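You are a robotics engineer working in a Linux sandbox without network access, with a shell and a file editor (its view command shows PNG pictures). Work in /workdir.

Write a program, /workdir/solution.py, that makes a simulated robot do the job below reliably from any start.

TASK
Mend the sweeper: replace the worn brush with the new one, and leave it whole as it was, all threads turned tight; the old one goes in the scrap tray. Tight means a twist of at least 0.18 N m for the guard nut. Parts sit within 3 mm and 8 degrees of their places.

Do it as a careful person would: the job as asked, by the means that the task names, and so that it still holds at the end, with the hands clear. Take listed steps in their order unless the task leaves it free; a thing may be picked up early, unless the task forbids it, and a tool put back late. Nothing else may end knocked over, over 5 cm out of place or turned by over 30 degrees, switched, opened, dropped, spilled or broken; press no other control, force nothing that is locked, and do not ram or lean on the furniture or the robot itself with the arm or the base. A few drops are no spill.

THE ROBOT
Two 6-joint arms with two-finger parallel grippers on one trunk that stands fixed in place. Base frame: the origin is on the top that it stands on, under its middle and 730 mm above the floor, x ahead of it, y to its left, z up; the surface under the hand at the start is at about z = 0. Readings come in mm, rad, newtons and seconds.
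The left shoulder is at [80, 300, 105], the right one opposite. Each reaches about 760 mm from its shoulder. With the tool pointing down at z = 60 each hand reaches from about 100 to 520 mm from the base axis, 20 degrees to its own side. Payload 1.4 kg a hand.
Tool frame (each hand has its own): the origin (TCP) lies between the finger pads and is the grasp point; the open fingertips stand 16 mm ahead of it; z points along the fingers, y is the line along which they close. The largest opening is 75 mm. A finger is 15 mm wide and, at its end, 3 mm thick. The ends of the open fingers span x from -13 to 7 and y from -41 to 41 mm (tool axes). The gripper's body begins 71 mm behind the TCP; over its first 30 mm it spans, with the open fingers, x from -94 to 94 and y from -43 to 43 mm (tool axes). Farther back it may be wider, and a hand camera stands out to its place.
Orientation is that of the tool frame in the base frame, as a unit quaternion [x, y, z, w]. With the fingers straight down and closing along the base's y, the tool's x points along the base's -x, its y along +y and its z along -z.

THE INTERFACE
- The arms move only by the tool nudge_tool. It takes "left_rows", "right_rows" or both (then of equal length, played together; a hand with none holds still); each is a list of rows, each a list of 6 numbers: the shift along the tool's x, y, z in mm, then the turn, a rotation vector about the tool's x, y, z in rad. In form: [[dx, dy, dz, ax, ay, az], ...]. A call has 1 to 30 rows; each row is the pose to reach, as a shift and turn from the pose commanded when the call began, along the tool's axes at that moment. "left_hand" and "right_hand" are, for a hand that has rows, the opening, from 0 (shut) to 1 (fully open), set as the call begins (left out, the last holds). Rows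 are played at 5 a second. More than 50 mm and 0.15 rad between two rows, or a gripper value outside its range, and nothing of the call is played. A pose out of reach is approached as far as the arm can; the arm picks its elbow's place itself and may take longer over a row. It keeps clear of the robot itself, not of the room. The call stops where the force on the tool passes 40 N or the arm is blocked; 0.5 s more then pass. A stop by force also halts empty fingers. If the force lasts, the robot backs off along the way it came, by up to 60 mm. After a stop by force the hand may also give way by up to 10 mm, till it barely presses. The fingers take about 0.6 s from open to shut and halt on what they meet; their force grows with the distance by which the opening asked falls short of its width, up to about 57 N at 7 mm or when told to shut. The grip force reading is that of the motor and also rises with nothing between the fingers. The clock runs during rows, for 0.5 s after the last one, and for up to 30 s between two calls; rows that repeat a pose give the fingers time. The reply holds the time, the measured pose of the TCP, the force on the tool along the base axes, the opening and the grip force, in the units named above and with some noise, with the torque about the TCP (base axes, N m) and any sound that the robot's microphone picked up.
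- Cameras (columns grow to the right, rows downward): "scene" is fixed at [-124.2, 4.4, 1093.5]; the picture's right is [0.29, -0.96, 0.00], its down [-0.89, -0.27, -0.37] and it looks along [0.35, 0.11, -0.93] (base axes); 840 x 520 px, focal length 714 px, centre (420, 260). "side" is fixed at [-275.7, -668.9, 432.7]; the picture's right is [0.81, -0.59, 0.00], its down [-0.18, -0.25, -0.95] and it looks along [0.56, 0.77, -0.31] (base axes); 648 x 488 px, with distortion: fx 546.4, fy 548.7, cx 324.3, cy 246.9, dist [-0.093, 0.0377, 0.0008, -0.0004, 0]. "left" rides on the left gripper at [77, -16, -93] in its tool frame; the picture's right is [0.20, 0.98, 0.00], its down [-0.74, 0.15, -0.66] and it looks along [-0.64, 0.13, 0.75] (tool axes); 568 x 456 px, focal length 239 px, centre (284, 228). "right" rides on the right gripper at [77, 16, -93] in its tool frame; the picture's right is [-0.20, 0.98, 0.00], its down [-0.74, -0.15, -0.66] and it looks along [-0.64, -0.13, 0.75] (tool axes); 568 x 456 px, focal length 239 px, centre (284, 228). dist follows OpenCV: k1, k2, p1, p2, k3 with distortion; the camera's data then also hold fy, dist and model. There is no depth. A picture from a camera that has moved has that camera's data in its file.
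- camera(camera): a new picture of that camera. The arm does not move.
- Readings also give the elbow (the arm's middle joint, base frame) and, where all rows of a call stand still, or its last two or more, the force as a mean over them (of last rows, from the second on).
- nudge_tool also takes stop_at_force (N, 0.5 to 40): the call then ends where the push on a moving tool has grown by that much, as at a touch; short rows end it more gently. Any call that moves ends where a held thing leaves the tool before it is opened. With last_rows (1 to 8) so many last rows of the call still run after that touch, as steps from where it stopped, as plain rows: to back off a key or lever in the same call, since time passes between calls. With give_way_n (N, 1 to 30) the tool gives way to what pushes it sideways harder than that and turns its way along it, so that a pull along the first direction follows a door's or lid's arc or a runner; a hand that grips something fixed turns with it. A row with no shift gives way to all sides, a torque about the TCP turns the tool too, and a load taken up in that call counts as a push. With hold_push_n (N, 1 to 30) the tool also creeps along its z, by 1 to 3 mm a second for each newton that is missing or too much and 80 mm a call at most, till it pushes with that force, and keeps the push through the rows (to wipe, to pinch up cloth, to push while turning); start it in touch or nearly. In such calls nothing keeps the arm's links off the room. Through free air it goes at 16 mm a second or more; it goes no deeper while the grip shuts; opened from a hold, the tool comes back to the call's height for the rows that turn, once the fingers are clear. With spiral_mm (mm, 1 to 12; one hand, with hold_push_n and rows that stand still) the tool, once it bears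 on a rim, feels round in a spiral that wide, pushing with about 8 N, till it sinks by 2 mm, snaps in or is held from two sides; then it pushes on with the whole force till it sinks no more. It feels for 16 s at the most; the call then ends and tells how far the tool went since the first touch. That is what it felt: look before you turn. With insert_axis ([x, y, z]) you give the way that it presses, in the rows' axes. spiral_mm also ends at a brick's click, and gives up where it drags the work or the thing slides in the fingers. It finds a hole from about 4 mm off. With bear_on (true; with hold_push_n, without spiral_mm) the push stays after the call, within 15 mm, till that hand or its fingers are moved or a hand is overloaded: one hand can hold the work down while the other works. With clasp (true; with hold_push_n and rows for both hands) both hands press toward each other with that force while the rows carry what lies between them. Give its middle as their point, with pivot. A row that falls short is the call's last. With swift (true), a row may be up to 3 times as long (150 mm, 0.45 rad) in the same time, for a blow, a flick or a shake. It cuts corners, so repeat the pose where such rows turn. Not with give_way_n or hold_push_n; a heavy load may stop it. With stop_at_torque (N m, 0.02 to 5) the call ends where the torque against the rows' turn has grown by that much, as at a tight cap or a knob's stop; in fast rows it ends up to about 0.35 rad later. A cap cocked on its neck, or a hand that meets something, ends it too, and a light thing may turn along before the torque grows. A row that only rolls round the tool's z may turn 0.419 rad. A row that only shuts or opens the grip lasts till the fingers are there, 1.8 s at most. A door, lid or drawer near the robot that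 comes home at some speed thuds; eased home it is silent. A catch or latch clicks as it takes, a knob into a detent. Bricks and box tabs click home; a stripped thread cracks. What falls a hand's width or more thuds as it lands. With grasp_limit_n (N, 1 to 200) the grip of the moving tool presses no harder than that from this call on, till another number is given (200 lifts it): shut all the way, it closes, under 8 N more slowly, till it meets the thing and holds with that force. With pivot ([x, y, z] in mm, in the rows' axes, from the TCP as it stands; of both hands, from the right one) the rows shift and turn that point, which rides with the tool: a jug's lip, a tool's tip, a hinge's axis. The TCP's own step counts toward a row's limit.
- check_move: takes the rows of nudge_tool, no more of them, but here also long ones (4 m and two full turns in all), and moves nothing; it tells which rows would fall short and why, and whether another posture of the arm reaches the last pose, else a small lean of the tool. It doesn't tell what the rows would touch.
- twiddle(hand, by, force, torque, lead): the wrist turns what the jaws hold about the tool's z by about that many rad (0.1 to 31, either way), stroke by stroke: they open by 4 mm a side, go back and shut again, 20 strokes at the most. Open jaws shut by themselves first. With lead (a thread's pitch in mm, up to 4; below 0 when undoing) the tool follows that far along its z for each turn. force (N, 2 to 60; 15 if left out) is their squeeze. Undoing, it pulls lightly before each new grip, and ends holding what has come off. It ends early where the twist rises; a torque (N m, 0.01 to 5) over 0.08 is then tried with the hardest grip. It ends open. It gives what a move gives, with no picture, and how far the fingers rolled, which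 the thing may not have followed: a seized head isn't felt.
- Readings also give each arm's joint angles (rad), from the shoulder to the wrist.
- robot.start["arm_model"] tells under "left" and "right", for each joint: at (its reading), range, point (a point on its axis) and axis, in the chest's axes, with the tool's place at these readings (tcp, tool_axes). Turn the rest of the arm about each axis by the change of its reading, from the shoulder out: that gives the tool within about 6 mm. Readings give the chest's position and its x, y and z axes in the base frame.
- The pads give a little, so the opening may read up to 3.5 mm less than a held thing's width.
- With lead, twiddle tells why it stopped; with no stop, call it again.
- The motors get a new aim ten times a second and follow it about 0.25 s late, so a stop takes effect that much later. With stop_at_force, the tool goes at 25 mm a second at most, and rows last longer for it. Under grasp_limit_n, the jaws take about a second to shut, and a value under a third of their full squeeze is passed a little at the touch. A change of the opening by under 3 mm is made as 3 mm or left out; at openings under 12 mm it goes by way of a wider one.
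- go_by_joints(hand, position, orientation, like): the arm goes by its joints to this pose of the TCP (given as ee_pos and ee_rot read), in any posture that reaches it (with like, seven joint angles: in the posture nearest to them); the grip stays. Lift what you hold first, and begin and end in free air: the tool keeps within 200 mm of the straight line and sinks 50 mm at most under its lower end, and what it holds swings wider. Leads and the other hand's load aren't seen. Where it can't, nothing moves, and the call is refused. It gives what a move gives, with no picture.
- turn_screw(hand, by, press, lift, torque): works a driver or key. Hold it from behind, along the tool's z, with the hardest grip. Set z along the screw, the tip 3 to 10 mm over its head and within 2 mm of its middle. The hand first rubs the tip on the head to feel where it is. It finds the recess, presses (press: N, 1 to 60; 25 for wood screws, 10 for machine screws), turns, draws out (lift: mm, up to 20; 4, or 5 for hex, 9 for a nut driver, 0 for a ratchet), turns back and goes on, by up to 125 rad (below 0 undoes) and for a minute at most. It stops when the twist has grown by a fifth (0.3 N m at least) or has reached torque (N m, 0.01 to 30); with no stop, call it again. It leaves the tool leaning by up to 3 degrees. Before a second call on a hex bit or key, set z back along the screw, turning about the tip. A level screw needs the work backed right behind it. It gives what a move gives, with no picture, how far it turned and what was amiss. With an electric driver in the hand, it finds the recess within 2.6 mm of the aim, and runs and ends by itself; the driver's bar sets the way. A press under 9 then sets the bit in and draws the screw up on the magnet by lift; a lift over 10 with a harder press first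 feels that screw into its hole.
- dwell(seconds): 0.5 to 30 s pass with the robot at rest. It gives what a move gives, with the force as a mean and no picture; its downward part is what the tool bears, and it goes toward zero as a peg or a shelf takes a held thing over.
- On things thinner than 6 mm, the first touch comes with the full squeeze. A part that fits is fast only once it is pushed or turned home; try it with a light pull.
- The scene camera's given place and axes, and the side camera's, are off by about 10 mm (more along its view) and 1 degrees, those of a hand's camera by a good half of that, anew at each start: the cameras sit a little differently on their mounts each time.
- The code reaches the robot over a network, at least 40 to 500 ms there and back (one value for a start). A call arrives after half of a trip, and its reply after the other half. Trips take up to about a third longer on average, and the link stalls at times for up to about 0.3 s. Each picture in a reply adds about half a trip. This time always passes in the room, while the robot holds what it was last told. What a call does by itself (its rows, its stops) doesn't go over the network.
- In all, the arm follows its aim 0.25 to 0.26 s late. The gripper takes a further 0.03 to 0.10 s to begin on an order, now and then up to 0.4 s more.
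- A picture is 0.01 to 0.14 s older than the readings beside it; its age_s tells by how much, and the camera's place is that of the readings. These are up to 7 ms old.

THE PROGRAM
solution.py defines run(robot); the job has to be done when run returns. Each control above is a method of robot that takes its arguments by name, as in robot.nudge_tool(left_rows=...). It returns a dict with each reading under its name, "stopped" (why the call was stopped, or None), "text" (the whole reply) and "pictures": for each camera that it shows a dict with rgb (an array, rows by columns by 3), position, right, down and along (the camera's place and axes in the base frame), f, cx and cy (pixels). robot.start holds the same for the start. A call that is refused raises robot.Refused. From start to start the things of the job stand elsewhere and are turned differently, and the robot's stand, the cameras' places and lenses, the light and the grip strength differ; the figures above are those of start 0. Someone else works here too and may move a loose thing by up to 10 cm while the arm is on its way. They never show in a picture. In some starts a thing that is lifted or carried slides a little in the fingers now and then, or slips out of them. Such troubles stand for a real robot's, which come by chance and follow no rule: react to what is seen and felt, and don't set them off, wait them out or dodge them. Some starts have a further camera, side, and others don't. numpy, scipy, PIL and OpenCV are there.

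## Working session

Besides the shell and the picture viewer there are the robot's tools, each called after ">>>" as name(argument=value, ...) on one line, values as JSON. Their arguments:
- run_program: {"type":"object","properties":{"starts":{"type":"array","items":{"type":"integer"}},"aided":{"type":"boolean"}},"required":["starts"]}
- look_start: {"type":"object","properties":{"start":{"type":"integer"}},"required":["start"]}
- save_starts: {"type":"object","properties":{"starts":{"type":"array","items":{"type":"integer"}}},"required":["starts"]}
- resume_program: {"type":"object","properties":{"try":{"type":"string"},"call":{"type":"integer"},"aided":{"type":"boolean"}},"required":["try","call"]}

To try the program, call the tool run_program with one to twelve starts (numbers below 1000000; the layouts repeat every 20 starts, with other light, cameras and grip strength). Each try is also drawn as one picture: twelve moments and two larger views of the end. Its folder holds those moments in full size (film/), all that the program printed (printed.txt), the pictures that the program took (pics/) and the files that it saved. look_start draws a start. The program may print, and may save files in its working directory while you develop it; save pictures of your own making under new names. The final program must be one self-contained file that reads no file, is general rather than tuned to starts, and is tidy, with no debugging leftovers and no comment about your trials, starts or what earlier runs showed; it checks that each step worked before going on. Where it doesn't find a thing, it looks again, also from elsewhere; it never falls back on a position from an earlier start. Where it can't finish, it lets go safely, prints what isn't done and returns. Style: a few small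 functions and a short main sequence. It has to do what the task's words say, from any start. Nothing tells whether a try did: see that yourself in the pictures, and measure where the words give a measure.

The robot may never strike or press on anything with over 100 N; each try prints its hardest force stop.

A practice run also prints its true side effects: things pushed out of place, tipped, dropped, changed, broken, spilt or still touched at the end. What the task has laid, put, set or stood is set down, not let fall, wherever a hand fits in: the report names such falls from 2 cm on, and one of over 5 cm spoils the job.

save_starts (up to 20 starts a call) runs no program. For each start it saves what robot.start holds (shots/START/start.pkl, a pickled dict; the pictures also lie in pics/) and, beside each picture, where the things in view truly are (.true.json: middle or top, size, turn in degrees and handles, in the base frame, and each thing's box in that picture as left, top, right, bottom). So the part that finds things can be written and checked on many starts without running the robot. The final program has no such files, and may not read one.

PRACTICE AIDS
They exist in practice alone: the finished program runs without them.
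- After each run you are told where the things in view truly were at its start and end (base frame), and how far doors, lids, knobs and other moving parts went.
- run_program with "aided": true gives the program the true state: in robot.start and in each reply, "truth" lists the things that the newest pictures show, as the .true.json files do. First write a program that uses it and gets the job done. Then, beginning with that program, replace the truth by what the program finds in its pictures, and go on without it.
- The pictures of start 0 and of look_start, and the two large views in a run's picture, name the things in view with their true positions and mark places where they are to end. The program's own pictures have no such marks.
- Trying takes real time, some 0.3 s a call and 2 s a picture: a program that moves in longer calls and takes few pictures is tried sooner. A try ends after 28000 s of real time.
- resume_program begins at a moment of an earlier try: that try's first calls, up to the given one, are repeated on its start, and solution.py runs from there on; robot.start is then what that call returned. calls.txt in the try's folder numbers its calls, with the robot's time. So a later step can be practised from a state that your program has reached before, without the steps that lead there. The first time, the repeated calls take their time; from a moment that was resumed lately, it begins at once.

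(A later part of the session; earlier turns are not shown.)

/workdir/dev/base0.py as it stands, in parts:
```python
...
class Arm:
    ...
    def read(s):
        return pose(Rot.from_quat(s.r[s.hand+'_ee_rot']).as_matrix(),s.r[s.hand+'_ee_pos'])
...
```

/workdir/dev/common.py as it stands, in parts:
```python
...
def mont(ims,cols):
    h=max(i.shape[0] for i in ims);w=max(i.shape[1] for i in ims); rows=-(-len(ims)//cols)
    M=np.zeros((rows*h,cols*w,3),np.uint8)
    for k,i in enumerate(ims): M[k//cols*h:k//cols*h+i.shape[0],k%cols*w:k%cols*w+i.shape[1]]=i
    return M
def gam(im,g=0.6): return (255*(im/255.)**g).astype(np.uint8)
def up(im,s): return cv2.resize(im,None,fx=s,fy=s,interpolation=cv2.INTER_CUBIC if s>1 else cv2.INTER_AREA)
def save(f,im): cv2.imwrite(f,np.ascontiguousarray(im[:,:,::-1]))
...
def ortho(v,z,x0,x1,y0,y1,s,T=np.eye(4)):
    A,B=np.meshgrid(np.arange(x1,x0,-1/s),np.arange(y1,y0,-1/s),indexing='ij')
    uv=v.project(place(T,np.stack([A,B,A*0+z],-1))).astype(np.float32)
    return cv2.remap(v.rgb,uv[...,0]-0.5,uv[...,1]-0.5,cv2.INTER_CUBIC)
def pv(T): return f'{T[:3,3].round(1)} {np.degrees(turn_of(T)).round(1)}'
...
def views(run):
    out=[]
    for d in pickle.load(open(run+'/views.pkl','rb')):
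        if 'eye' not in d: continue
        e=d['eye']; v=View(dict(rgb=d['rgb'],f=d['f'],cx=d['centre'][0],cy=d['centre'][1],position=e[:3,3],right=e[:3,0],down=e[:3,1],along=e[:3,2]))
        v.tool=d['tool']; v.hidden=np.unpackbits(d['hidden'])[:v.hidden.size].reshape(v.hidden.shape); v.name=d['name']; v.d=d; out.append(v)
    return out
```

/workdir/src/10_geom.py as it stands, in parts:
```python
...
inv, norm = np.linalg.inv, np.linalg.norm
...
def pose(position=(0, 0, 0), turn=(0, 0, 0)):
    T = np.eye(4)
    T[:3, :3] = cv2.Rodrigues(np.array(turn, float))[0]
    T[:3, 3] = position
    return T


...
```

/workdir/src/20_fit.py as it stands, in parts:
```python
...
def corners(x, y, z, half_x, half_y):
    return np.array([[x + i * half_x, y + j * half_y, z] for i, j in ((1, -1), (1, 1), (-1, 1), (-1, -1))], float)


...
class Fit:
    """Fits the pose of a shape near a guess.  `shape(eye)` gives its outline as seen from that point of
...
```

>>> run_program(starts=[0,6,9], aided=true)

```text
start 0: the program crashed; ended at 402 s after 219 calls; force stops 0; side effects: none; picture: runs/005_start0/film.png
truly, at the start (base frame, mm): brush middle [294.0, -236.0, 25.0], turned -102.0 degrees; brush guard middle [300.0, 90.0, 77.0], turned -90.0 degrees; guard nut middle [300.0, 187.0, 87.0], turned -90.0 degrees; guard nut middle [300.0, -7.0, 87.0], turned -90.0 degrees; worn brush middle [300.0, 90.0, 67.0], turned -90.0 degrees; scrap tray top [210.0, 410.0, 4.0], turned -90.0 degrees; left drive wheel middle [268.0, 232.0, 67.0], turned to -0.0 degrees (shut 0.0, open 360.0); brush holder middle [293.0, -236.0, 13.0], turned -12.0 degrees; service leaflet middle [502.0, 459.0, 133.0], turned -86.0 degrees; upturned sweeper middle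 [300.0, 90.0, 49.0], turned -90.0 degrees; scrap tray middle [210.0, 410.0, 15.0], turned -90.0 degrees; right drive wheel middle [268.0, -52.0, 67.0], turned to -0.0 degrees (shut 0.0, open 360.0); desk lamp middle [520.0, -699.0, 258.0], turned -30.0 degrees
truly, at the end (base frame, mm): brush middle [294.0, -236.0, 25.0], turned -102.0 degrees; brush guard middle [299.0, 89.0, 77.0], turned -90.0 degrees; guard nut middle [172.0, 149.0, 78.0], turned -98.0 degrees; guard nut middle [173.0, 26.0, 78.0], turned -64.0 degrees; worn brush middle [298.0, 88.0, 66.0], turned -90.0 degrees; scrap tray top [210.0, 410.0, 4.0], turned -90.0 degrees; left drive wheel middle [266.0, 231.0, 67.0], turned to 0.0 degrees (shut 0.0, open 360.0); scrap tray middle [210.0, 410.0, 15.0], turned -90.0 degrees; brush holder middle [293.0, -236.0, 13.0], turned -12.0 degrees; upturned sweeper middle [298.0, 89.0, 49.0], turned -90.0 degrees; service leaflet middle [502.0, 459.0, 133.0], turned -86.0 degrees; right drive wheel middle [267.0, -53.0, 67.0], turned to 0.0 degrees (shut 0.0, open 360.0); cube bin middle [210.0, -720.0, 93.0], turned -90.0 degrees; desk lamp middle [520.0, -699.0, 258.0], turned -30.0 degrees
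truly, parts that move: left drive wheel turns from 0 (shut) to 360 (open) degrees: -0 at the start, -0 to -0 on the way, 0 at the end; right drive wheel turns from 0 (shut) to 360 (open) degrees: -0 at the start, -0 to -0 on the way, 0 at the end
Traceback (most recent call last):
  File "solution.py", line 519, in run
    try: _run(_Spy(robot))
         ~~~~^^^^^^^^^^^^^
  File "solution.py", line 479, in run
    a.go(pinch_pose(mid+45*Z,yaw,lean),opening=75); look(a,S,name='guard')
    ~~~~^^^^^^^^^^^^^^^^^^^^^^^^^^^^^^^^^^^^^^^^^^
  File "solution.py", line 361, in go
    if self.play(aims[i:i + 22], opening, **options):
       ~~~~~~~~~^^^^^^^^^^^^^^^^^^^^^^^^^^^^^^^^^^^^
  File "solution.py", line 345, in play
    self.take(self.robot.nudge_tool(**{f"{self.name}_rows": rows}, **extra, **options))
              ~~~~~~~~~~~~~~~~~~~~~^^^^^^^^^^^^^^^^^^^^^^^^^^^^^^^^^^^^^^^^^^^^^^^^^^^
  File "solution.py", line 507, in g
    r=f(**a); s.n+=1
Refused: row 1 steps farther than a row can; nothing moved

start 6: the program crashed; ended at 18 s after 8 calls; force stops 0; side effects: none; picture: runs/005_start6/film.png
truly, at the start (base frame, mm): brush middle [358.0, -401.0, 25.0], turned -120.0 degrees; brush guard middle [400.0, -110.0, 77.0], turned -90.0 degrees; guard nut middle [400.0, -13.0, 87.0], turned -90.0 degrees; guard nut middle [400.0, -207.0, 87.0], turned -90.0 degrees; worn brush middle [400.0, -110.0, 67.0], turned -90.0 degrees; scrap tray top [310.0, 210.0, 4.0], turned -90.0 degrees; right drive wheel middle [368.0, -252.0, 67.0], turned to -0.0 degrees (shut 0.0, open 360.0); scrap tray middle [310.0, 210.0, 15.0], turned -90.0 degrees; brush holder middle [358.0, -401.0, 13.0], turned -30.0 degrees; service leaflet middle [592.0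, 256.0, 133.0], turned -89.0 degrees; upturned sweeper middle [400.0, -110.0, 49.0], turned -90.0 degrees; left drive wheel middle [368.0, 32.0, 67.0], turned to -0.0 degrees (shut 0.0, open 360.0)
truly, at the end (base frame, mm): brush middle [358.0, -401.0, 25.0], turned -120.0 degrees; brush guard middle [400.0, -110.0, 77.0], turned -90.0 degrees; guard nut middle [400.0, -13.0, 87.0], turned -90.0 degrees; guard nut middle [400.0, -207.0, 87.0], turned -90.0 degrees; worn brush middle [400.0, -110.0, 67.0], turned -90.0 degrees; scrap tray top [310.0, 210.0, 4.0], turned -90.0 degrees; left drive wheel middle [368.0, 32.0, 67.0], turned to -0.0 degrees (shut 0.0, open 360.0); upturned sweeper middle [400.0, -110.0, 49.0], turned -90.0 degrees; brush holder middle [358.0, -401.0, 13.0], turned -30.0 degrees; right drive wheel middle [368.0, -252.0, 67.0], turned to -0.0 degrees (shut 0.0, open 360.0); scrap tray middle [310.0, 210.0, 15.0], turned -90.0 degrees; service leaflet middle [592.0, 256.0, 133.0], turned -89.0 degrees
truly, parts that move: right drive wheel turns from 0 (shut) to 360 (open) degrees: -0 at the start, -0 to -0 on the way, -0 at the end; left drive wheel turns from 0 (shut) to 360 (open) degrees: -0 at the start, -0 to -0 on the way, -0 at the end
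Traceback (most recent call last):
  File "solution.py", line 519, in run
    try: _run(_Spy(robot))
         ~~~~^^^^^^^^^^^^^
  File "solution.py", line 469, in run
    h,mid,lean=undo(robot,a,S,a is R); state(arms,'off'+a.name)
               ~~~~^^^^^^^^^^^^^^^^^^
  File "solution.py", line 438, in undo
    a.go(pinch_pose(nut+22*Z,y,lean)); look(a,S)
    ~~~~^^^^^^^^^^^^^^^^^^^^^^^^^^^^^
  File "solution.py", line 352, in go
    raise Unfinished(f"the {self.name} arm can't reach {goal[:3, 3].round()}")
<run_path>.Unfinished: the left arm can't reach [403.  -7. 119.]

start 9: the program ran to its end; ended at 498 s after 249 calls; force stops 0; side effects: none; picture: runs/005_start9/film.png
truly, at the start (base frame, mm): brush middle [401.0, -297.0, 25.0], turned -57.0 degrees; brush guard middle [400.0, 40.0, 77.0], turned -90.0 degrees; guard nut middle [400.0, 137.0, 87.0], turned -90.0 degrees; guard nut middle [400.0, -57.0, 87.0], turned -90.0 degrees; worn brush middle [400.0, 40.0, 67.0], turned -90.0 degrees; scrap tray top [310.0, 360.0, 4.0], turned -90.0 degrees; brush holder middle [401.0, -298.0, 13.0], turned 33.0 degrees; left drive wheel middle [368.0, 182.0, 67.0], turned to -0.0 degrees (shut 0.0, open 360.0); scrap tray middle [310.0, 360.0, 15.0], turned -90.0 degrees; right drive wheel middle [368.0, -102.0, 67.0], turned to -0.0 degrees (shut 0.0, open 360.0); service leaflet middle [603.0, 405.0, 133.0], turned -88.0 degrees; upturned sweeper middle [400.0, 40.0, 49.0], turned -90.0 degrees
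truly, at the end (base frame, mm): brush middle [401.0, -297.0, 25.0], turned -57.0 degrees; brush guard middle [324.0, 39.0, 78.0], turned -90.0 degrees; guard nut middle [271.0, 98.0, 78.0], turned -88.0 degrees; guard nut middle [270.0, -22.0, 78.0], turned -53.0 degrees; worn brush middle [398.0, 39.0, 66.0], turned -90.0 degrees; scrap tray top [310.0, 360.0, 4.0], turned -90.0 degrees; scrap tray middle [310.0, 360.0, 15.0], turned -90.0 degrees; left drive wheel middle [366.0, 181.0, 67.0], turned to -0.0 degrees (shut 0.0, open 360.0); brush holder middle [401.0, -298.0, 13.0], turned 33.0 degrees; right drive wheel middle [367.0, -103.0, 67.0], turned to -0.0 degrees (shut 0.0, open 360.0); upturned sweeper middle [398.0, 39.0, 49.0], turned -90.0 degrees; service leaflet middle [603.0, 405.0, 133.0], turned -88.0 degrees; cube bin middle [310.0, -770.0, 93.0], turned -90.0 degrees
truly, parts that move: left drive wheel turns from 0 (shut) to 360 (open) degrees: -0 at the start, -0 to -0 on the way, -0 at the end; right drive wheel turns from 0 (shut) to 360 (open) degrees: -0 at the start, -0 to -0 on the way, -0 at the end
```

```bash
cd /workdir; grep -v '^  \[' runs/005_start9/dbg.txt | cut -c1-230
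```

```text
plan [-25.59990334  15.          75.        ]
look  468 0.91 surprise [-0.8  4.9 -1.8] [ 0.3  1.5 -1.3] left [0.08 0.09 0.06] at [ -7.3 105.5 146. ] z [11.8 -6.2]
look  257 0.88 surprise [ 0.4 -1.4 -0.1] [-0.1  0.1  0. ] left [-0.   -0.09  0.05] at [ -1.9  90.9 121.7] z [10.2 10.7]
look  426 0.9 surprise [-1.1 -0.3 -0.3] [ 0.4 -0.1 -0.2] left [-0.09 -0.04  0.02] at [ -5.9  98.4 116.6] z [12.9 -5.8]
look  447 0.91 surprise [1.5 1.  0.6] [ 0.1 -0.1  0.2] left [ 0.03 -0.    0.04] at [  1.7 103.1 120.4] z [ -2.2 -14.2]
look  415 0.89 surprise [ 0.8  1.  -0.4] [0.  0.1 0.1] left [ 0.06  0.01 -0.01] at [  1.8 103.6 112.2] z [ -2.9 -14.3]
look down 375 0.91 surprise [0.3 0.5 0.1] [-0.1 -0.   0.1] left [ 0.    0.01 -0.04] at [  2.5 103.3  98.9] z [ -2.8 -14.4]
grip 0 [ 0.3 98.1 89.9] 24.4
PULL 0 0.42 [ 0.8 99.  90.3] [ 0.4 99.1 90.5] 0.2 [-1.7  0.8 -0.3] [-1.9  2.  -2.9]
look tw 388 0.9 surprise [-0.7 -1.5  0.3] [ 0.2 -0.1 -0.2] left [-0.07 -0.03  0.05] at [ -0.6 100.8 100.9] z [ -2.4 -14.3]
NUT 0 0.42 [([400.0, 137.0, 87.0], 61.0, 0), ([400.0, -57.0, 87.0], -90.0, 0)] [] [([400.0, 137.0, 87.0], 61.0), ([400.0, -57.0, 87.0], -90.0)]
grip 1 [-0.7 94.8 92.1] 24.4
PULL 1 0.83 [ 1.9 99.7 92.7] [  1.8 100.   93. ] 0.3 [0.3 0.9 0.6] [-1.6  1.6 -3.6]
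grip 2 [-0.3 97.1 92.2] 24.4
grip 3 [-0.4 96.6 92.6] 24.1
look tw 392 0.9 surprise [ 0.4 -0.1 -0.1] [ 0.  -0.  -0.1] left [ 0.03 -0.   -0.01] at [  0.4 102.2 102.3] z [ -2.4 -14.5]
NUT 3 1.67 [([400.0, 137.0, 89.0], 154.0, 0), ([400.0, -57.0, 87.0], -90.0, 0)] [] [([400.0, 137.0, 89.0], 154.0), ([400.0, -57.0, 87.0], -90.0)]
grip 4 [-0.3 96.5 93.4] 24.1
grip 5 [-0.4 96.8 93.5] 24.4
grip 6 [-0.4 96.8 94. ] 24.1
look tw 392 0.9 surprise [0.6 0.1 0.1] [-0.1  0.1 -0.1] left [ 0.11  0.01 -0.02] at [  0.4 102.3 103. ] z [ -2.6 -14.2]
NUT 6 2.92 [([399.0, 137.0, 90.0], -116.0, 0), ([400.0, -57.0, 87.0], -90.0, 0)] [] [([399.0, 137.0, 90.0], -116.0), ([400.0, -57.0, 87.0], -90.0)]
grip 7 [-0.  96.4 94. ] 24.1
grip 8 [-0.3 96.3 94.5] 24.1
grip 9 [-0.4 96.6 95.3] 24.1
look tw 397 0.89 surprise [ 0.2  0.1 -0.1] [-0.   0.1 -0.1] left [ 0.05  0.01 -0.  ] at [  0.1 101.5 104.5] z [ -2.6 -14.5]
NUT 9 4.17 [([399.0, 137.0, 91.0], -26.0, 0), ([400.0, -57.0, 87.0], -90.0, 0)] [] [([399.0, 137.0, 91.0], -26.0), ([400.0, -57.0, 87.0], -90.0)]
grip 10 [-0.4 96.3 95.6] 24.1
PULL 10 4.58 [ 1.  99.5 96. ] [ 0.9 99.4 96.5] 0.5 [0.  1.5 0.7] [-1.3  0.8 -4. ]
grip 11 [-0.4 96.9 96. ] 24.1
PULL 11 5.0 [ 0.2 99.  96.5] [-0.1 99.2 97. ] 0.5 [-1.1  1.   0.6] [-1.9  1.2 -3.4]
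grip 12 [-0.7 97.  96.3] 24.1
PULL 12 5.42 [ 0.5 99.1 96.9] [ 0.3 99.3 97.1] 0.2 [-1.   2.1  0. ] [-1.   1.6 -2.5]
look tw 407 0.91 surprise [ 0.4 -0.2  0. ] [-0.   0.1 -0.1] left [ 0.07 -0.    0.  ] at [  0.3 102.2 105.5] z [ -2.6 -14.4]
NUT 12 5.42 [([399.0, 137.0, 92.0], 65.0, 0), ([400.0, -57.0, 87.0], -90.0, 0)] [] [([399.0, 137.0, 92.0], 65.0), ([400.0, -57.0, 87.0], -90.0)]
grip 13 [-0.2 96.5 96.6] 24.4
PULL 13 5.83 [ 0.7 99.1 97. ] [ 0.5 99.3 97.3] 0.3 [-1.2  1.   0.8] [-1.5  0.4 -3.5]
grip 14 [-0.5 96.8 96.3] 24.4
PULL 14 6.25 [ 0.1 98.4 97.5] [ -0.7  99.  103.6] 6.1 [-0.7  1.   0.2] [-1.   0.6 -0.7]
LIFT None [  0.3  98.6 112.7] 24.4
look off 259 0.88 surprise [-0.1 -0.9 -0.2] [-0.2 -0.   0.2] left [-0.03 -0.01  0.  ] at [ -3.5  93.6 121.3] z [ 9.9 11.1]
TRUTH [('guard nut', [398.0, 137.0, 109.0], 5.0, 0, [103.0, 115.0]), ('guard nut', [399.0, -57.0, 87.0], -90.0, 0, [81.0, 93.0]), ('upturned sweeper', [399.0, 40.0, 49.0], -90.0, 0, [0.0, 97.0])]
look up 448 0.87 surprise [-1.  -0.2 -0.4] [ 0.   0.1 -0.2] left [ 0.02  0.03 -0.  ] at [ -5.9  98.2 133.1] z [12.9 -5.9]
TRUTH [('guard nut', [396.0, 136.0, 120.0], -70.0, 1, [114.0, 127.0]), ('guard nut', [399.0, -57.0, 87.0], -90.0, 0, [81.0, 93.0])]
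STATE offleft 96
look  325 0.87 surprise [ 0.9  2.  -0.6] [ 0.1 -0.1  0.2] left [-0.01  0.03 -0.02] at [-129.6   66.2  131.9] z [11.  -9.7]
look  231 0.82 surprise [-0.4 -0.6 -0.1] [-0.  -0.2 -0.2] left [ 0.02 -0.   -0.14] at [-132.    63.8   98.4] z [ 10.8 -10. ]
SET stopped in row 9 (left hand): the force on the tool changed by as much as was asked; the commanded pose now lies on the row's line, as far along as the tool got [-126.9   58.8   81.8]
look set 212 0.85 surprise [ 0.1  0.1 -0.1] [ 0.  -0.  -0.1] left [ 0.06  0.09 -0.03] at [-130.9   62.6   90.6] z [ 11.1 -10.4]
look let 215 0.83 surprise [-0.3 -0.2  0. ] [ 0. -0.  0.] left [-0.05 -0.08 -0.  ] at [-130.9   62.7   90.6] z [ 11.1 -10.4]
look parked 256 0.85 surprise [-0.5 -0.5 -0.2] [ 0.   0.1 -0. ] left [-0.03 -0.09  0.02] at [-133.1   65.4  103.4] z [10.3 -9.6]
look parked 400 0.9 surprise [-0.4  0.1  0.2] [-0.1 -0.1  0.1] left [-0.08 -0.08 -0.1 ] at [-132.2   65.6  143.7] z [10.4 -9.6]
TRUTH [('guard nut', [271.0, 98.0, 78.0], -88.0, 0, [72.0, 84.0]), ('guard nut', [399.0, -57.0, 87.0], -90.0, 0, [81.0, 93.0])]
STATE parkedleft 110
plan [35.56476799 15.         75.        ]
look  463 0.92 surprise [ 0.6 -7.  -4.5] [-1.   2.3  0.5] left [-0.09 -0.11  0.04] at [  -5.7 -108.7  142.9] z [9.5 7.6]
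look  429 0.91 surprise [ 2.  -0.8  0.1] [-0.2 -0.4 -0.4] left [-0.06  0.02  0.07] at [   4.9 -104.7  120.5] z [-4.2 13.8]
look  438 0.94 surprise [-1.7  0.1 -0.8] [0.  0.3 0.6] left [ 0.15 -0.09 -0.02] at [  -6.7 -101.5  112.3] z [10.6  8.3]
look  250 0.84 surprise [-0.3  1.3  0.6] [ 0.2  0.3 -0.5] left [-0.01  0.24  0.16] at [ -5.9 -94.6 119.4] z [10.9 -9.3]
look  233 0.8 surprise [-0.3  1.  -0.1] [-0.1  0.  -0.1] left [-0.03  0.12  0.06] at [ -6.6 -94.  109.3] z [10.8 -9.9]
look down 222 0.79 surprise [-0.6  0.6 -0.1] [-0.1  0.1  0. ] left [-0.02  0.1   0.05] at [ -6.2 -93.6  97.8] z [10.8 -9.9]
grip 0 [ -0.7 -96.6  88.8] 24.8
PULL 0 0.42 [ -1.7 -96.5  88.9] [ -2.  -97.   89.2] 0.3 [-1.1  0.   0.1] [-0.7  0.4 -4.4]
look tw 223 0.8 surprise [ 0.5 -1.2  0.2] [-0.  -0.2 -0.1] left [ 0.   -0.09 -0.07] at [ -5.4 -97.1 100.5] z [11.2 -9.2]
NUT 0 0.42 [([271.0, 98.0, 78.0], -88.0, 0), ([400.0, -57.0, 87.0], 62.0, 0)] [] [([271.0, 98.0, 78.0], -88.0), ([400.0, -57.0, 87.0], 62.0)]
grip 1 [  0.6 -98.5  91.4] 24.4
PULL 1 0.83 [ -2.6 -95.5  91.6] [ -2.9 -95.8  91.8] 0.2 [-1.   1.5 -0.4] [-2.1 -1.2 -1.3]
grip 2 [ -0.4 -98.   91.8] 24.4
grip 3 [ -0.5 -98.   92. ] 24.4
look tw 218 0.78 surprise [-0.  -0.2 -0.1] [ 0.2 -0.1  0.3] left [ 0.06 -0.22 -0.14] at [ -5.9 -95.4 101.4] z [11.3 -9.1]
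NUT 3 1.67 [([271.0, 98.0, 78.0], -88.0, 0), ([399.0, -57.0, 89.0], 155.0, 0)] [] [([271.0, 98.0, 78.0], -88.0), ([399.0, -57.0, 89.0], 155.0)]
grip 4 [ -0.4 -98.   92.5] 24.4
grip 5 [ -0.7 -98.1  92.7] 24.4
grip 6 [ -0.9 -98.2  93.2] 24.4
look tw 221 0.79 surprise [ 0.3 -0.  -0. ] [ 0.1 -0.1  0. ] left [ 0.03 -0.06 -0.07] at [ -6.2 -95.7 102.5] z [11.3 -9.2]
NUT 6 2.92 [([271.0, 98.0, 78.0], -88.0, 0), ([399.0, -57.0, 90.0], -118.0, 0)] [] [([271.0, 98.0, 78.0], -88.0), ([399.0, -57.0, 90.0], -118.0)]
grip 7 [ -0.3 -98.3  93.6] 24.4
grip 8 [ -0.4 -98.5  94.2] 24.4
grip 9 [ -0.8 -98.2  94.6] 24.4
look tw 220 0.78 surprise [ 0.1  0.7 -0.1] [-0.1  0.  -0.2] left [-0.05  0.19  0.09] at [ -5.2 -95.  103.7] z [11.1 -9.4]
NUT 9 4.17 [([271.0, 98.0, 78.0], -88.0, 0), ([399.0, -57.0, 91.0], -27.0, 0)] [] [([271.0, 98.0, 78.0], -88.0), ([399.0, -57.0, 91.0], -27.0)]
grip 10 [ -0.4 -97.9  94.7] 24.4
PULL 10 4.58 [ -2.  -96.5  94.9] [ -2.1 -96.6  95.3] 0.4 [-1.2 -0.4  0.1] [-1.2 -0.4 -2. ]
grip 11 [ -0.7 -97.7  95.4] 24.4
PULL 11 5.0 [ -2.  -96.5  95.5] [ -2.3 -96.7  95.9] 0.4 [-2.9 -1.1  0.7] [-2.2 -1.1 -3. ]
grip 12 [ -0.5 -98.2  95.5] 24.4
PULL 12 5.42 [ -1.7 -97.2  95.7] [ -2.  -97.5  96.1] 0.4 [-2.1  0.3 -0.2] [-2.3 -1.1 -1.8]
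look tw 219 0.77 surprise [-0.   1.   0.6] [-0.2  0.1 -0.2] left [-0.05  0.28  0.16] at [ -5.2 -95.3 105.4] z [11.2 -9.5]
NUT 12 5.42 [([271.0, 98.0, 78.0], -88.0, 0), ([399.0, -58.0, 92.0], 66.0, 0)] [] [([271.0, 98.0, 78.0], -88.0), ([399.0, -58.0, 92.0], 66.0)]
grip 13 [  0.  -97.5  96.8] 24.1
PULL 13 5.83 [ -2.4 -95.4  96.9] [ -2.4 -95.8  97.4] 0.5 [-2.8 -0.8  0.2] [-0.8  0.3 -1.7]
grip 14 [ -0.7 -97.6  97.3] 24.1
PULL 14 6.25 [ -2.4 -96.3  97.1] [ -1.6 -97.5 103.2] 6.1 [-1.6 -0.1  0. ] [-1.2 -0.8 -1.2]
LIFT None [ -2.5 -97.8 113.4] 24.1
look off 429 0.87 surprise [ 1.4 -0.4  0.2] [-0.4 -0.5  0.2] left [-0.03  0.04  0.14] at [   0.8 -103.4  122.3] z [-4.9 13.5]
TRUTH [('guard nut', [271.0, 98.0, 78.0], -88.0, 0, [72.0, 84.0]), ('guard nut', [399.0, -60.0, 109.0], 5.0, 0, [103.0, 115.0]), ('upturned sweeper', [398.0, 39.0, 49.0], -90.0, 0, [0.0, 97.0])]
look up 403 0.82 surprise [-0.1 -0.5 -1.5] [0.3 0.3 0.3] left [ 0.24 -0.1  -0.19] at [  -5.5 -102.1  130.1] z [10.8  8.3]
TRUTH [('guard nut', [271.0, 98.0, 78.0], -88.0, 0, [72.0, 84.0]), ('guard nut', [397.0, -61.0, 117.0], -69.0, 2, [111.0, 124.0])]
STATE offright 204
look  404 0.88 surprise [-0.4 -1.7 -0.7] [-0.3  0.1 -0. ] left [-0.02 -0.01  0.06] at [-130.4  -66.5  128.9] z [ 7.8 11. ]
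look  327 0.81 surprise [0.6 0.9 0.4] [ 0.  -0.   0.2] left [ 0.06 -0.02  0.06] at [-130.5  -63.6   98.5] z [ 8.5 11.5]
SET stopped in row 8 (right hand): the force on the tool changed by as much as was asked; the commanded pose now lies on the row's line, as far along as the tool got [-127.8  -60.6   82.2]
look set 316 0.81 surprise [-0.   0.4  0. ] [-0.1  0.   0.1] left [0.03 0.01 0.06] at [-131.1  -64.5   91.1] z [ 8.5 11.5]
look let 338 0.83 surprise [ 0.1 -0.2  0. ] [-0.1  0.   0.1] left [ 0.03 -0.05  0.04] at [-131.1  -64.6   91.2] z [ 8.5 11.4]
look parked 346 0.83 surprise [-0.6  0.2 -0. ] [ 0.   0.1 -0. ] left [-0.05  0.04  0.01] at [-131.4  -65.   101.4] z [ 8.4 11.3]
look parked 462 0.92 surprise [-0.8 -0.   0.2] [ 0.1 -0.1 -0. ] left [-0.05 -0.   -0.1 ] at [-131.2  -65.1  143.3] z [ 8.4 11.5]
TRUTH [('guard nut', [271.0, 98.0, 78.0], -88.0, 0, [72.0, 84.0]), ('guard nut', [270.0, -22.0, 78.0], -53.0, 0, [72.0, 84.0])]
STATE parkedright 218
look guard 526 0.91 surprise [ 2.7  3.6 -1.3] [ 0.1 -0.2  0.6] left [-0.02 -0.    0.02] at [  4.2  12.2 133. ] z [  0.7 -14.3]
look guard 489 0.91 surprise [-0.2 -0.9  0.1] [ 0.  0. -0.] left [ 0.   -0.01  0.  ] at [  0.7   6.8 107.3] z [ -0.2 -14.3]
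DOWN None [ 1.6  1.5 80.2]
look guard 474 0.92 surprise [-0.2 -0.5 -0.2] [ 0.1  0.  -0. ] left [ 0.   -0.01  0.  ] at [ 1.4  6.3 88.9] z [ -0.3 -14.3]
look held 450 0.94 surprise [ 0.2 -0.2  0.2] [-0.1  0.1 -0.1] left [0.01 0.   0.  ] at [ 0.2  6.6 89.2] z [ -0.3 -14.5]
UP None [ -0.5   1.9 118.1]
look lifted 259 0.88 surprise [0.  0.2 0.1] [ 0.   0.2 -0.1] left [0.15 0.   0.03] at [ -0.6   7.5 127.1] z [ -0.4 -14.6]
TRUTH [('brush guard', [398.0, 40.0, 115.0], -90.0, 0, [110.0, 120.0]), ('worn brush', [398.0, 39.0, 66.0], -90.0, 11, [46.0, 86.0])]
look carry 207 0.8 surprise [ 1.   1.1 -0.5] [0.  0.1 0.3] left [0.02 0.02 0.02] at [-71.7   8.4 122.5] z [ -1.2 -14. ]
look carry 193 0.8 surprise [-0.1 -0.1  0.1] [ 0.  -0.1 -0.1] left [-0.01 -0.   -0.01] at [-74.8   8.   97.4] z [ -0.5 -14.1]
SET stopped in row 8 (left hand): the force on the tool changed by as much as was asked; the commanded pose now lies on the row's line, as far along as the tool got [-74.4   2.1  81.8]
look set 201 0.84 surprise [ 0.3 -0.4  0.4] [-0.  -0.1 -0. ] left [ 0. -0.  0.] at [-74.    7.2  91.1] z [ -0.2 -14.3]
look parked 219 0.82 surprise [-0.2  0.3  0.2] [-0.1  0.1  0. ] left [0.04 0.06 0.05] at [-75.3   7.  133.8] z [ -0.3 -14.4]
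TRUTH [('brush guard', [324.0, 39.0, 78.0], -90.0, 2, [72.0, 83.0]), ('guard nut', [271.0, 98.0, 78.0], -88.0, 0, [72.0, 84.0]), ('guard nut', [270.0, -22.0, 78.0], -53.0, 0, [72.0, 84.0]), ('worn brush', [398.0, 39.0, 66.0], -90.
STATE guardoff 239
look well 292 0.87 surprise [-1.4 -1.5  0.2] [-0.  -0.1 -0.2] left [-0.09 -0.02 -0.01] at [ -1.4   4.5 151.3] z [  0.5 -15. ]
look well 232 0.86 surprise [ 0.5  0.2 -0.8] [ 0.1  0.2 -0. ] left [ 0.09 -0.    0.01] at [  0.7   4.7 109.4] z [ -0.2 -14.4]
look well 262 0.82 surprise [-1.7 -0.8  0.6] [-0.2 -0.  -0.2] left [-0.08  0.11 -0.07] at [-25.6  49.8 146.8] z [ 10.  -10.7]
look well 185 0.89 surprise [ 0.1 -0.1  0.1] [-0.1  0.   0.1] left [-0.02 -0.01  0.  ] at [ -5.   96.8 125.5] z [12.2 -7.7]
TRUTH [('brush guard', [324.0, 39.0, 78.0], -90.0, 2, [72.0, 83.0]), ('guard nut', [271.0, 98.0, 78.0], -88.0, 0, [72.0, 84.0]), ('guard nut', [270.0, -22.0, 78.0], -53.0, 0, [72.0, 84.0]), ('worn brush', [398.0, 39.0, 66.0], -90.
STATE end 249
```

```bash
cd /workdir; sed -n '18,36p' runs/005_start9/dbg.txt | cut -c1-300; grep -v '^  \[' runs/005_start0/dbg.txt | grep -E 'PULL|LIFT|plan|TRUTH|SET'| cut -c1-230; grep -v '^  \[' runs/005_start6/dbg.txt | head
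```

```text
look  415 0.89 surprise [ 0.8  1.  -0.4] [0.  0.1 0.1] left [ 0.06  0.01 -0.01] at [  1.8 103.6 112.2] z [ -2.9 -14.3]
  [13] nudge_tool {'left_rows': '2x[2.33, -0.7, 12.96, -0.0, -0.0, 0.0]'} t=25.0 p=[401.0, 138.9, 100.7] F=[0.6, -0.3, -0.2] M=[-0.01, 0.05, -0.02] w=44.0 g=0.0
  [14] camera {'camera': 'left'}
look down 375 0.91 surprise [0.3 0.5 0.1] [-0.1 -0.   0.1] left [ 0.    0.01 -0.04] at [  2.5 103.3  98.9] z [ -2.8 -14.4]
  [15] nudge_tool {'left_rows': '4x[-0.0, 0.0, 0.0, -0.0, -0.0, -0.0]', 'left_hand': 0.27} t=27.3 p=[399.8, 139.0, 100.6] F=[-0.3, -0.1, 0.4] M=[0.02, -0.3, -0.06] w=24.4 g=34.4
grip 0 [ 0.3 98.1 89.9] 24.4
  [16] nudge_tool {'left_rows': '20x[-11.17, -1.0, 2.6, -0.68, -0.02, -2.53]'} t=32.2 p=[397.7, 129.3, 101.1] F=[-1.7, 0.8, -0.3] M=[-0.12, -0.22, -0.01] w=24.4 g=34.2
  [17] nudge_tool {'left_rows': '4x[-1.62, -0.13, -5.78, -0.0, -0.0, 0.0]'} t=33.9 p=[397.3, 129.4, 101.3] F=[-1.9, 2.0, -2.9] M=[-0.15, -0.2, -0.03] w=24.4 g=33.3
PULL 0 0.42 [ 0.8 99.  90.3] [ 0.4 99.1 90.5] 0.2 [-1.7  0.8 -0.3] [-1.9  2.  -2.9]
  [18] nudge_tool {'left_rows': '2x[1.62, 0.13, 5.78, 0.0, 0.0, -0.0]'} t=35.1 p=[397.8, 129.3, 101.2] F=[-0.9, 1.5, -0.5] M=[-0.11, -0.22, 0.0] w=24.4 g=33.6
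  [19] nudge_tool {'left_rows': '4x[0.0, 0.0, -0.0, 0.0, 0.0, -0.0]', 'left_hand': 0.59} t=37.0 p=[397.7, 129.1, 101.3] F=[-0.1, 0.3, 0.4] M=[-0.03, 0.0, 0.01] w=43.7 g=0.1
  [20] nudge_tool {'left_rows': '11x[-9.54, 4.78, 2.61, 0.68, 0.02, 2.53]', 'swift': True} t=40.0 p=[398.5, 137.8, 102.5] F=[-0.9, 0.1, -0.5] M=[0.04, -0.03, -0.02] w=43.7 g=0.0
  [21] camera {'camera': 'left'}
look tw 388 0.9 surprise [-0.7 -1.5  0.3] [ 0.2 -0.1 -0.2] left [-0.07 -0.03  0.05] at [ -0.6 100.8 100.9] z [ -2.4 -14.3]
NUT 0 0.42 [([400.0, 137.0, 87.0], 61.0, 0), ([400.0, -57.0, 87.0], -90.0, 0)] [] [([400.0, 137.0, 87.0], 61.0), ([400.0, -57.0, 87.0], -90.0)]
  [22] nudge_tool {'left_rows': '4x[0.0, -0.0, 0.0, 0.0, -0.0, 0.0]', 'left_hand': 0.27} t=42.4 p=[399.4, 137.2, 102.6] F=[-0.8, 0.3, -0.2] M=[0.02, 0.06, -0.01] w=24.4 g=34.2
grip 1 [-0.7 94.8 92.1] 24.4
  [23] nudge_tool {'left_rows': '20x[-9.06, -0.44, 2.19, -0.67, -0.02, -2.53]'} t=47.2 p=[399.3, 131.6, 103.2] F=[0.3, 0.9, 0.6] M=[0.03, 0.01, -0.01] w=24.4 g=33.7
  [24] nudge_tool {'left_rows': '4x[-1.61, -0.13, -5.78, -0.0, 0.0, -0.0]'} t=48.9 p=[399.2, 131.8, 103.5] F=[-1.6, 1.6, -3.6] M=[-0.08, -0.16, -0.04] w=24.4 g=34.0
plan [-25.20227382  15.          75.        ]
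PULL 0 0.42 [  0.1 100.2  91.3] [ -0.1 100.4  91.6] 0.3 [-0.6  0.9 -1.7] [-0.8  1.3 -5.4]
PULL 1 0.83 [  0.3 100.4  91.7] [  0.1 100.5  92. ] 0.3 [-1.2  1.4  0.1] [ 0.2  0.5 -4.7]
PULL 10 4.58 [-0.6 99.5 94.2] [-1.  99.6 94.3] 0.1 [-0.7  1.1 -0.3] [-0.6  0.6 -4.6]
PULL 11 5.0 [-0.7 99.9 94.4] [ -1.  100.1  94.6] 0.2 [ 1.7 -0.1  0. ] [-0.4  1.3 -4.6]
PULL 12 5.42 [-0.8 99.7 95.6] [-1.  99.7 95.9] 0.3 [-0.7  1.   0.1] [ 0.   0.3 -3.6]
PULL 13 5.83 [-1.  99.5 95.3] [-1.2 99.7 95.6] 0.3 [-0.3  1.1  0.2] [-1.5  0.8 -5. ]
PULL 14 6.25 [-0.6 99.8 96.5] [ -0.9  99.3 101.1] 4.6 [ 0.3  1.4 -0.7] [-1.1  0.4  0. ]
LIFT None [  0.1  98.9 111. ] 24.3
TRUTH [('guard nut', [298.0, 185.0, 109.0], 5.0, 0, [102.0, 115.0]), ('guard nut', [299.0, -7.0, 87.0], -90.0, 0, [81.0, 93.0]), ('upturned sweeper', [299.0, 90.0, 49.0], -90.0, 0, [0.0, 97.0])]
TRUTH [('guard nut', [295.0, 189.0, 124.0], -70.0, 1, [118.0, 130.0]), ('guard nut', [299.0, -7.0, 87.0], -90.0, 0, [81.0, 93.0])]
SET stopped in row 8 (left hand): the force on the tool changed by as much as was asked; the commanded pose now lies on the row's line, as far along as the tool got [-126.3   60.8   80.7]
TRUTH [('guard nut', [172.0, 150.0, 78.0], -98.0, 0, [72.0, 84.0]), ('guard nut', [299.0, -7.0, 87.0], -90.0, 0, [81.0, 93.0])]
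plan [50.6999497 15.        75.       ]
PULL 0 0.42 [ -3.1 -95.1  89.8] [ -3.4 -95.5  89.9] 0.1 [-0.3  0.3  0.1] [-2.3 -0.4 -4.1]
PULL 1 0.83 [ -3.7 -94.9  92. ] [ -3.9 -95.1  92.3] 0.3 [-1.7  1.2 -0.5] [-1.8 -0.2 -4.3]
PULL 10 4.58 [ -3.5 -95.8  94.5] [ -3.6 -96.1  94.8] 0.3 [-0.5  0.3 -0.1] [-2.1 -0.3 -3. ]
PULL 11 5.0 [ -3.4 -96.1  95.1] [ -3.5 -96.3  95.4] 0.3 [0.1 0.5 1. ] [-1.9 -0.5 -3.7]
PULL 12 5.42 [ -3.5 -95.9  95.8] [ -3.6 -96.   96.2] 0.4 [-1.8  0.3  1.2] [-1.7  0.1 -2.7]
PULL 13 5.83 [ -4.  -95.7  95.1] [ -4.2 -96.   95.3] 0.2 [-1.2  0.  -0.9] [-2.5 -0.5 -4.5]
PULL 14 6.25 [ -3.9 -95.1  96.7] [ -3.4 -97.5 101.7] 5.0 [-1.5  0.2  0.6] [-0.3  0.6 -0.4]
LIFT None [ -2.4 -97.  111.4] 24.3
TRUTH [('guard nut', [172.0, 149.0, 78.0], -98.0, 0, [72.0, 84.0]), ('guard nut', [301.0, -11.0, 108.0], -8.0, 1, [102.0, 115.0]), ('upturned sweeper', [298.0, 89.0, 49.0], -90.0, 0, [0.0, 97.0])]
TRUTH [('guard nut', [172.0, 149.0, 78.0], -98.0, 0, [72.0, 84.0]), ('guard nut', [298.0, -12.0, 119.0], -83.0, 1, [113.0, 125.0])]
SET stopped in row 8 (right hand): the force on the tool changed by as much as was asked; the commanded pose now lies on the row's line, as far along as the tool got [-126.2  -59.3   83.9]
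TRUTH [('guard nut', [172.0, 149.0, 78.0], -98.0, 0, [72.0, 84.0]), ('guard nut', [173.0, 26.0, 78.0], -64.0, 0, [72.0, 84.0])]
plan [-42.63230419  25.          70.        ]
look  558 0.93 surprise [-2.4 -4.8  1.6] [-1.  -1.9 -3.7] left [-0.33  0.34 -0.18] at [-10.5  99.5 148.3] z [ 18.2 -18.4]
look  299 0.81 surprise [-0.6 -1.2 -1.1] [-0.2  0.8  0.5] left [ 0.05 -0.16  0.04] at [ -7.8  94.2 121.7] z [20.9 10.3]
look  437 0.87 surprise [-1.6  0.7 -0.3] [ 0.3 -0.  -0.3] left [-0.02  0.04  0.06] at [ -6.4 100.7 115. ] z [ 17.4 -15.6]
Traceback (most recent call last):
  File "solution.py", line 519, in run
    try: _run(_Spy(robot))
         ~~~~^^^^^^^^^^^^^
  File "solution.py", line 469, in run
    h,mid,lean=undo(robot,a,S,a is R); state(arms,'off'+a.name)
```

```bash
cd /workdir; python3 - <<'E'
exec(open('dev/common.py').read())
V=views('runs/005_start9')
print([(i,v.name) for i,v in enumerate(V)][-22:])
save('pics/a.png',mont([gam(v.rgb,.7) for v in [V[-4],V[-3],V[-2],V[-1]]],2))
save('pics/b.png',mont([gam(v.rgb,.7) for v in [V[i] for i in (11,13,15,17,-11,-9,-7,-6,-5)]],3))
E
```

```text
[(29, 'tw'), (30, 'off'), (31, 'up'), (32, ''), (33, ''), (34, 'set'), (35, 'let'), (36, 'parked'), (37, 'parked'), (38, 'guard'), (39, 'guard'), (40, 'guard'), (41, 'held'), (42, 'lifted'), (43, 'carry'), (44, 'carry'), (45, 'set'), (46, 'parked'), (47, 'well'), (48, 'well'), (49, 'well'), (50, 'well')]
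```

View /workdir/pics/a.png

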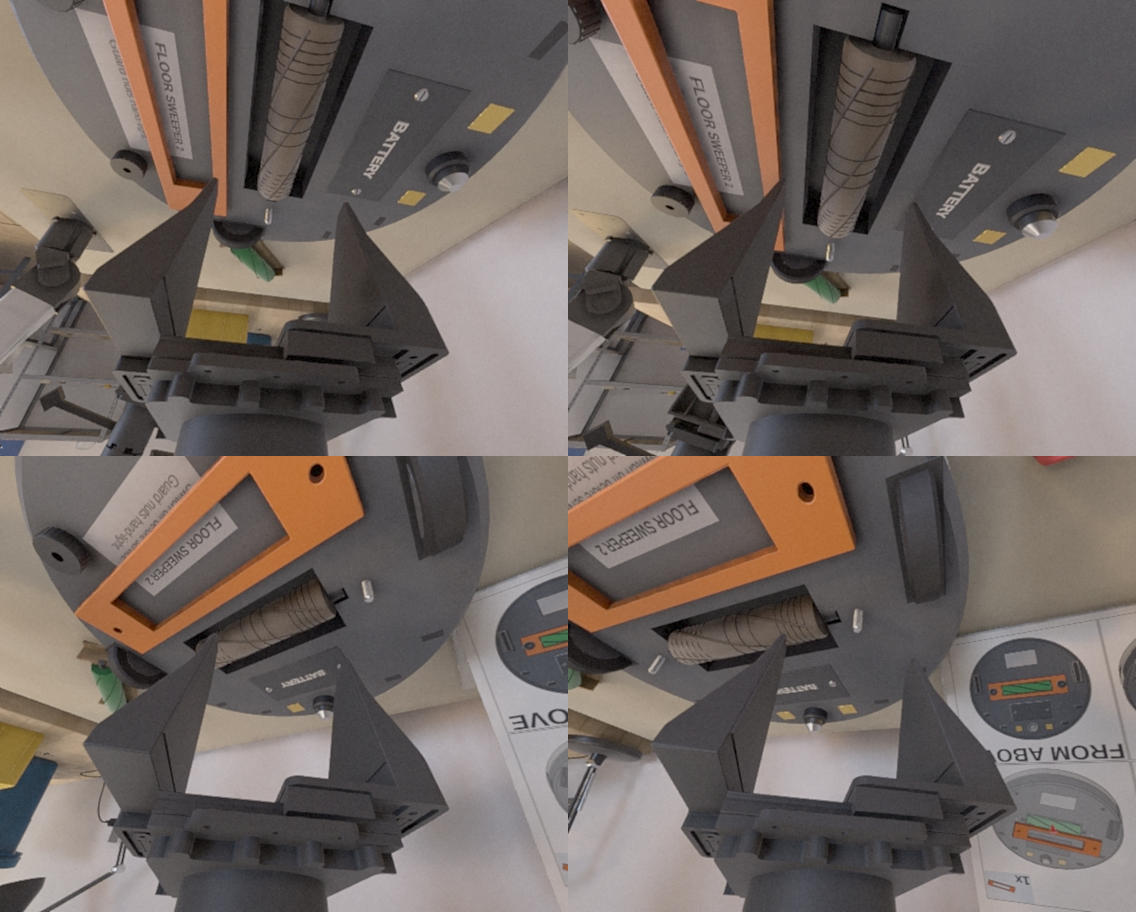

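View /workdir/pics/b.png

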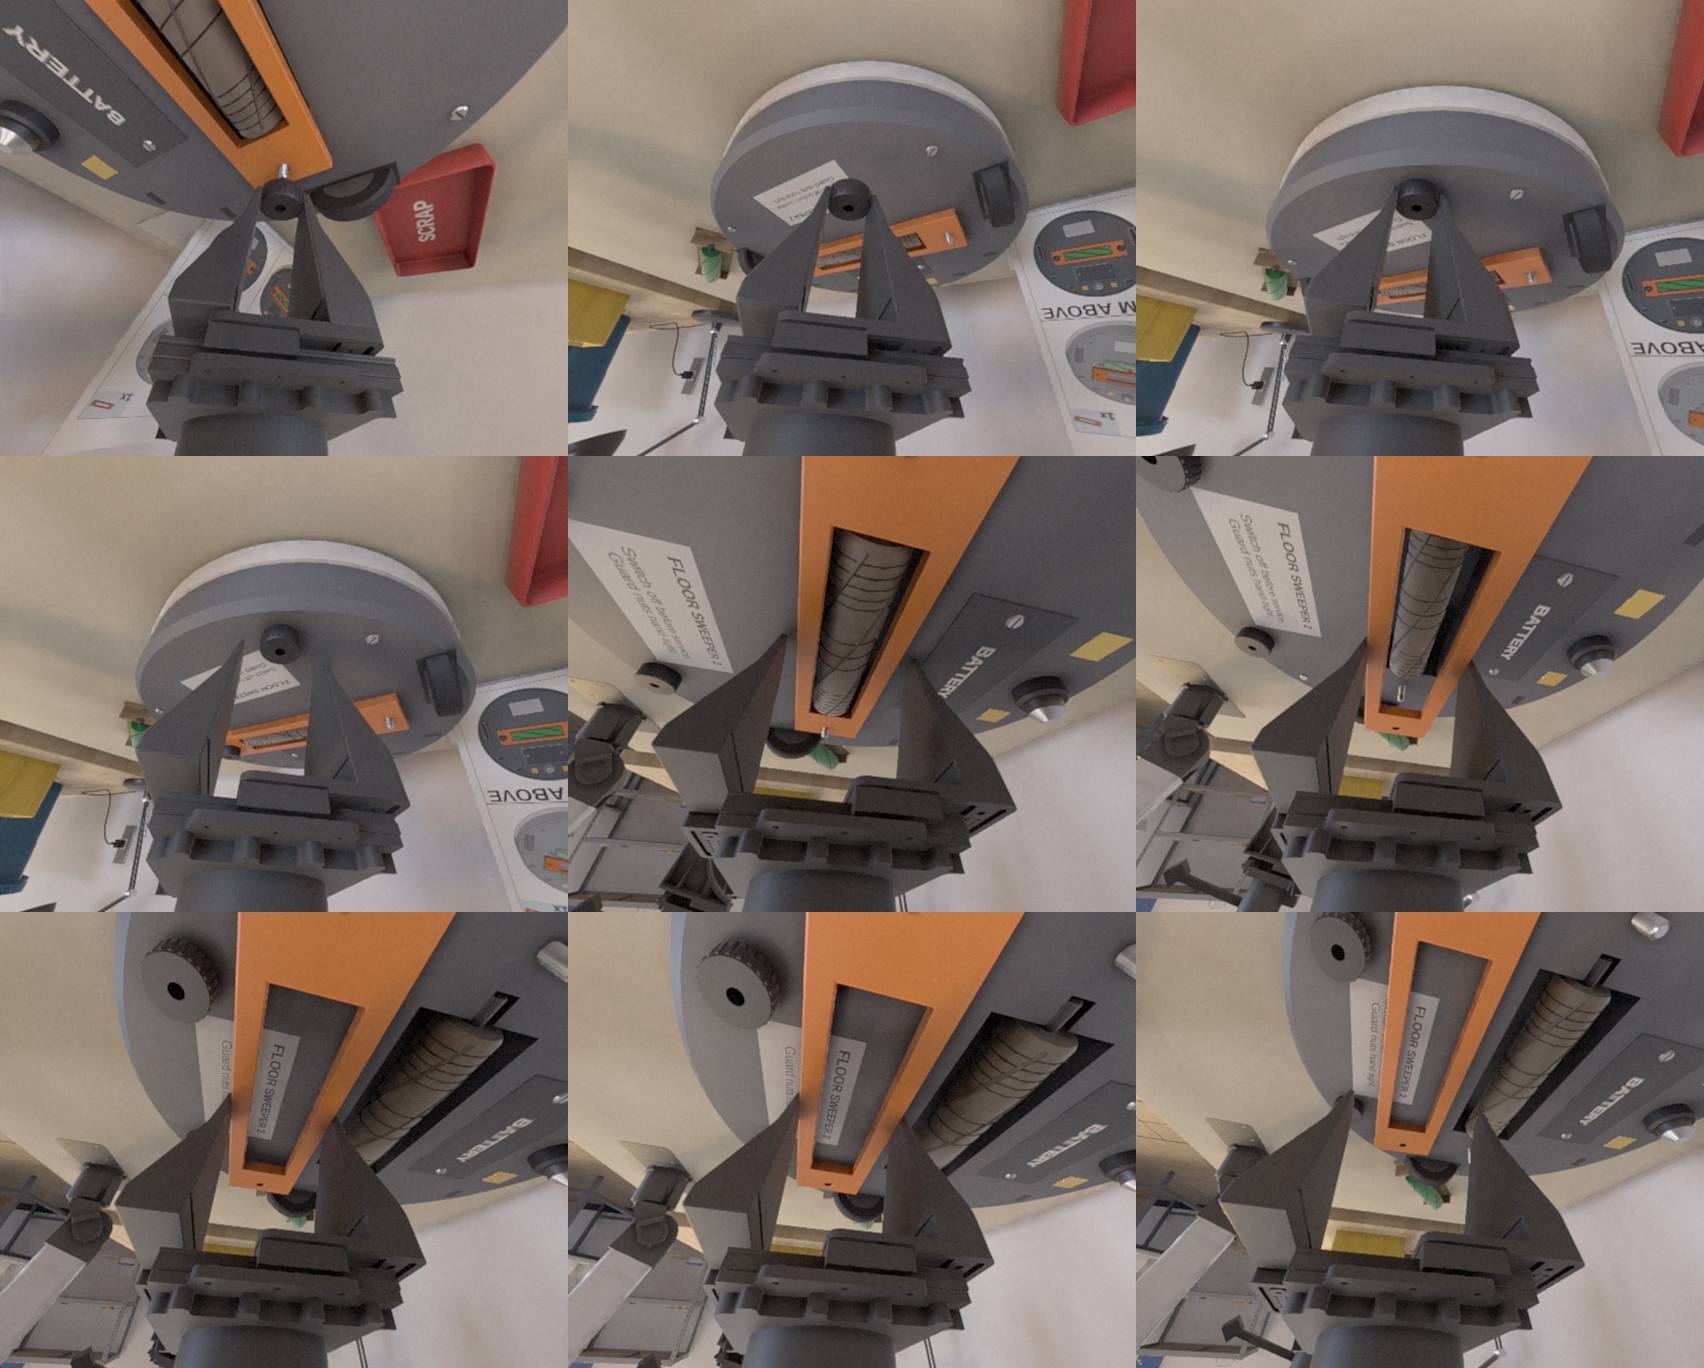

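```bash
cd /workdir; python3 - <<'E'
exec(open('dev/common.py').read())
V=views('runs/005_start9')
S=V[-1].d['S']
ims=[]
for i in (-4,-3,-2,-1):
    v=V[i]; im=gam(ortho(v,72,-45,45,-120,120,5,S),.55)
    for x in range(-40,41,10): cv2.line(im,(0,(45-x)*5),(8,(45-x)*5),(255,255,0),1)
    for y in range(-110,111,10): cv2.line(im,((120-y)*5,0),((120-y)*5,8 if y%50 else 16),(255,255,0),1)
    for p in corners(0,0,0,27,72): cv2.circle(im,(int((120-p[1])*5),int((45-p[0])*5)),2,(0,255,0),-1)
    for y in (97,-97): cv2.circle(im,(int((120-y)*5),225),15,(0,255,0),1)
    ims.append(im)
save('pics/a.png',up(mont([ims[0],ims[1],ims[3]],1),1))
v=V[-1]; G=S@pose([-75.5,-1,72])
f=Fit(v,guard,G,[5,5,2,.04,.04,.04],(8,6,4,2,2)); print(f.count,f.share,pv(inv(S)@f.pose))
im=gam(ortho(v,9,-35,35,60,120,10,f.pose),.7); cv2.circle(im,(230,350),35,(0,255,0),1)
save('pics/b.png',mont([im,up(gam(V[13].rgb[140:260,230:350],.5),5.8),up(gam(V[11].rgb[140:260,230:350],.5),5.8)],3))
E
```

```text
194 0.9371980676328503 [-73.8  -1.5  72.2] [ 0.3 -0.3  0.1]
```

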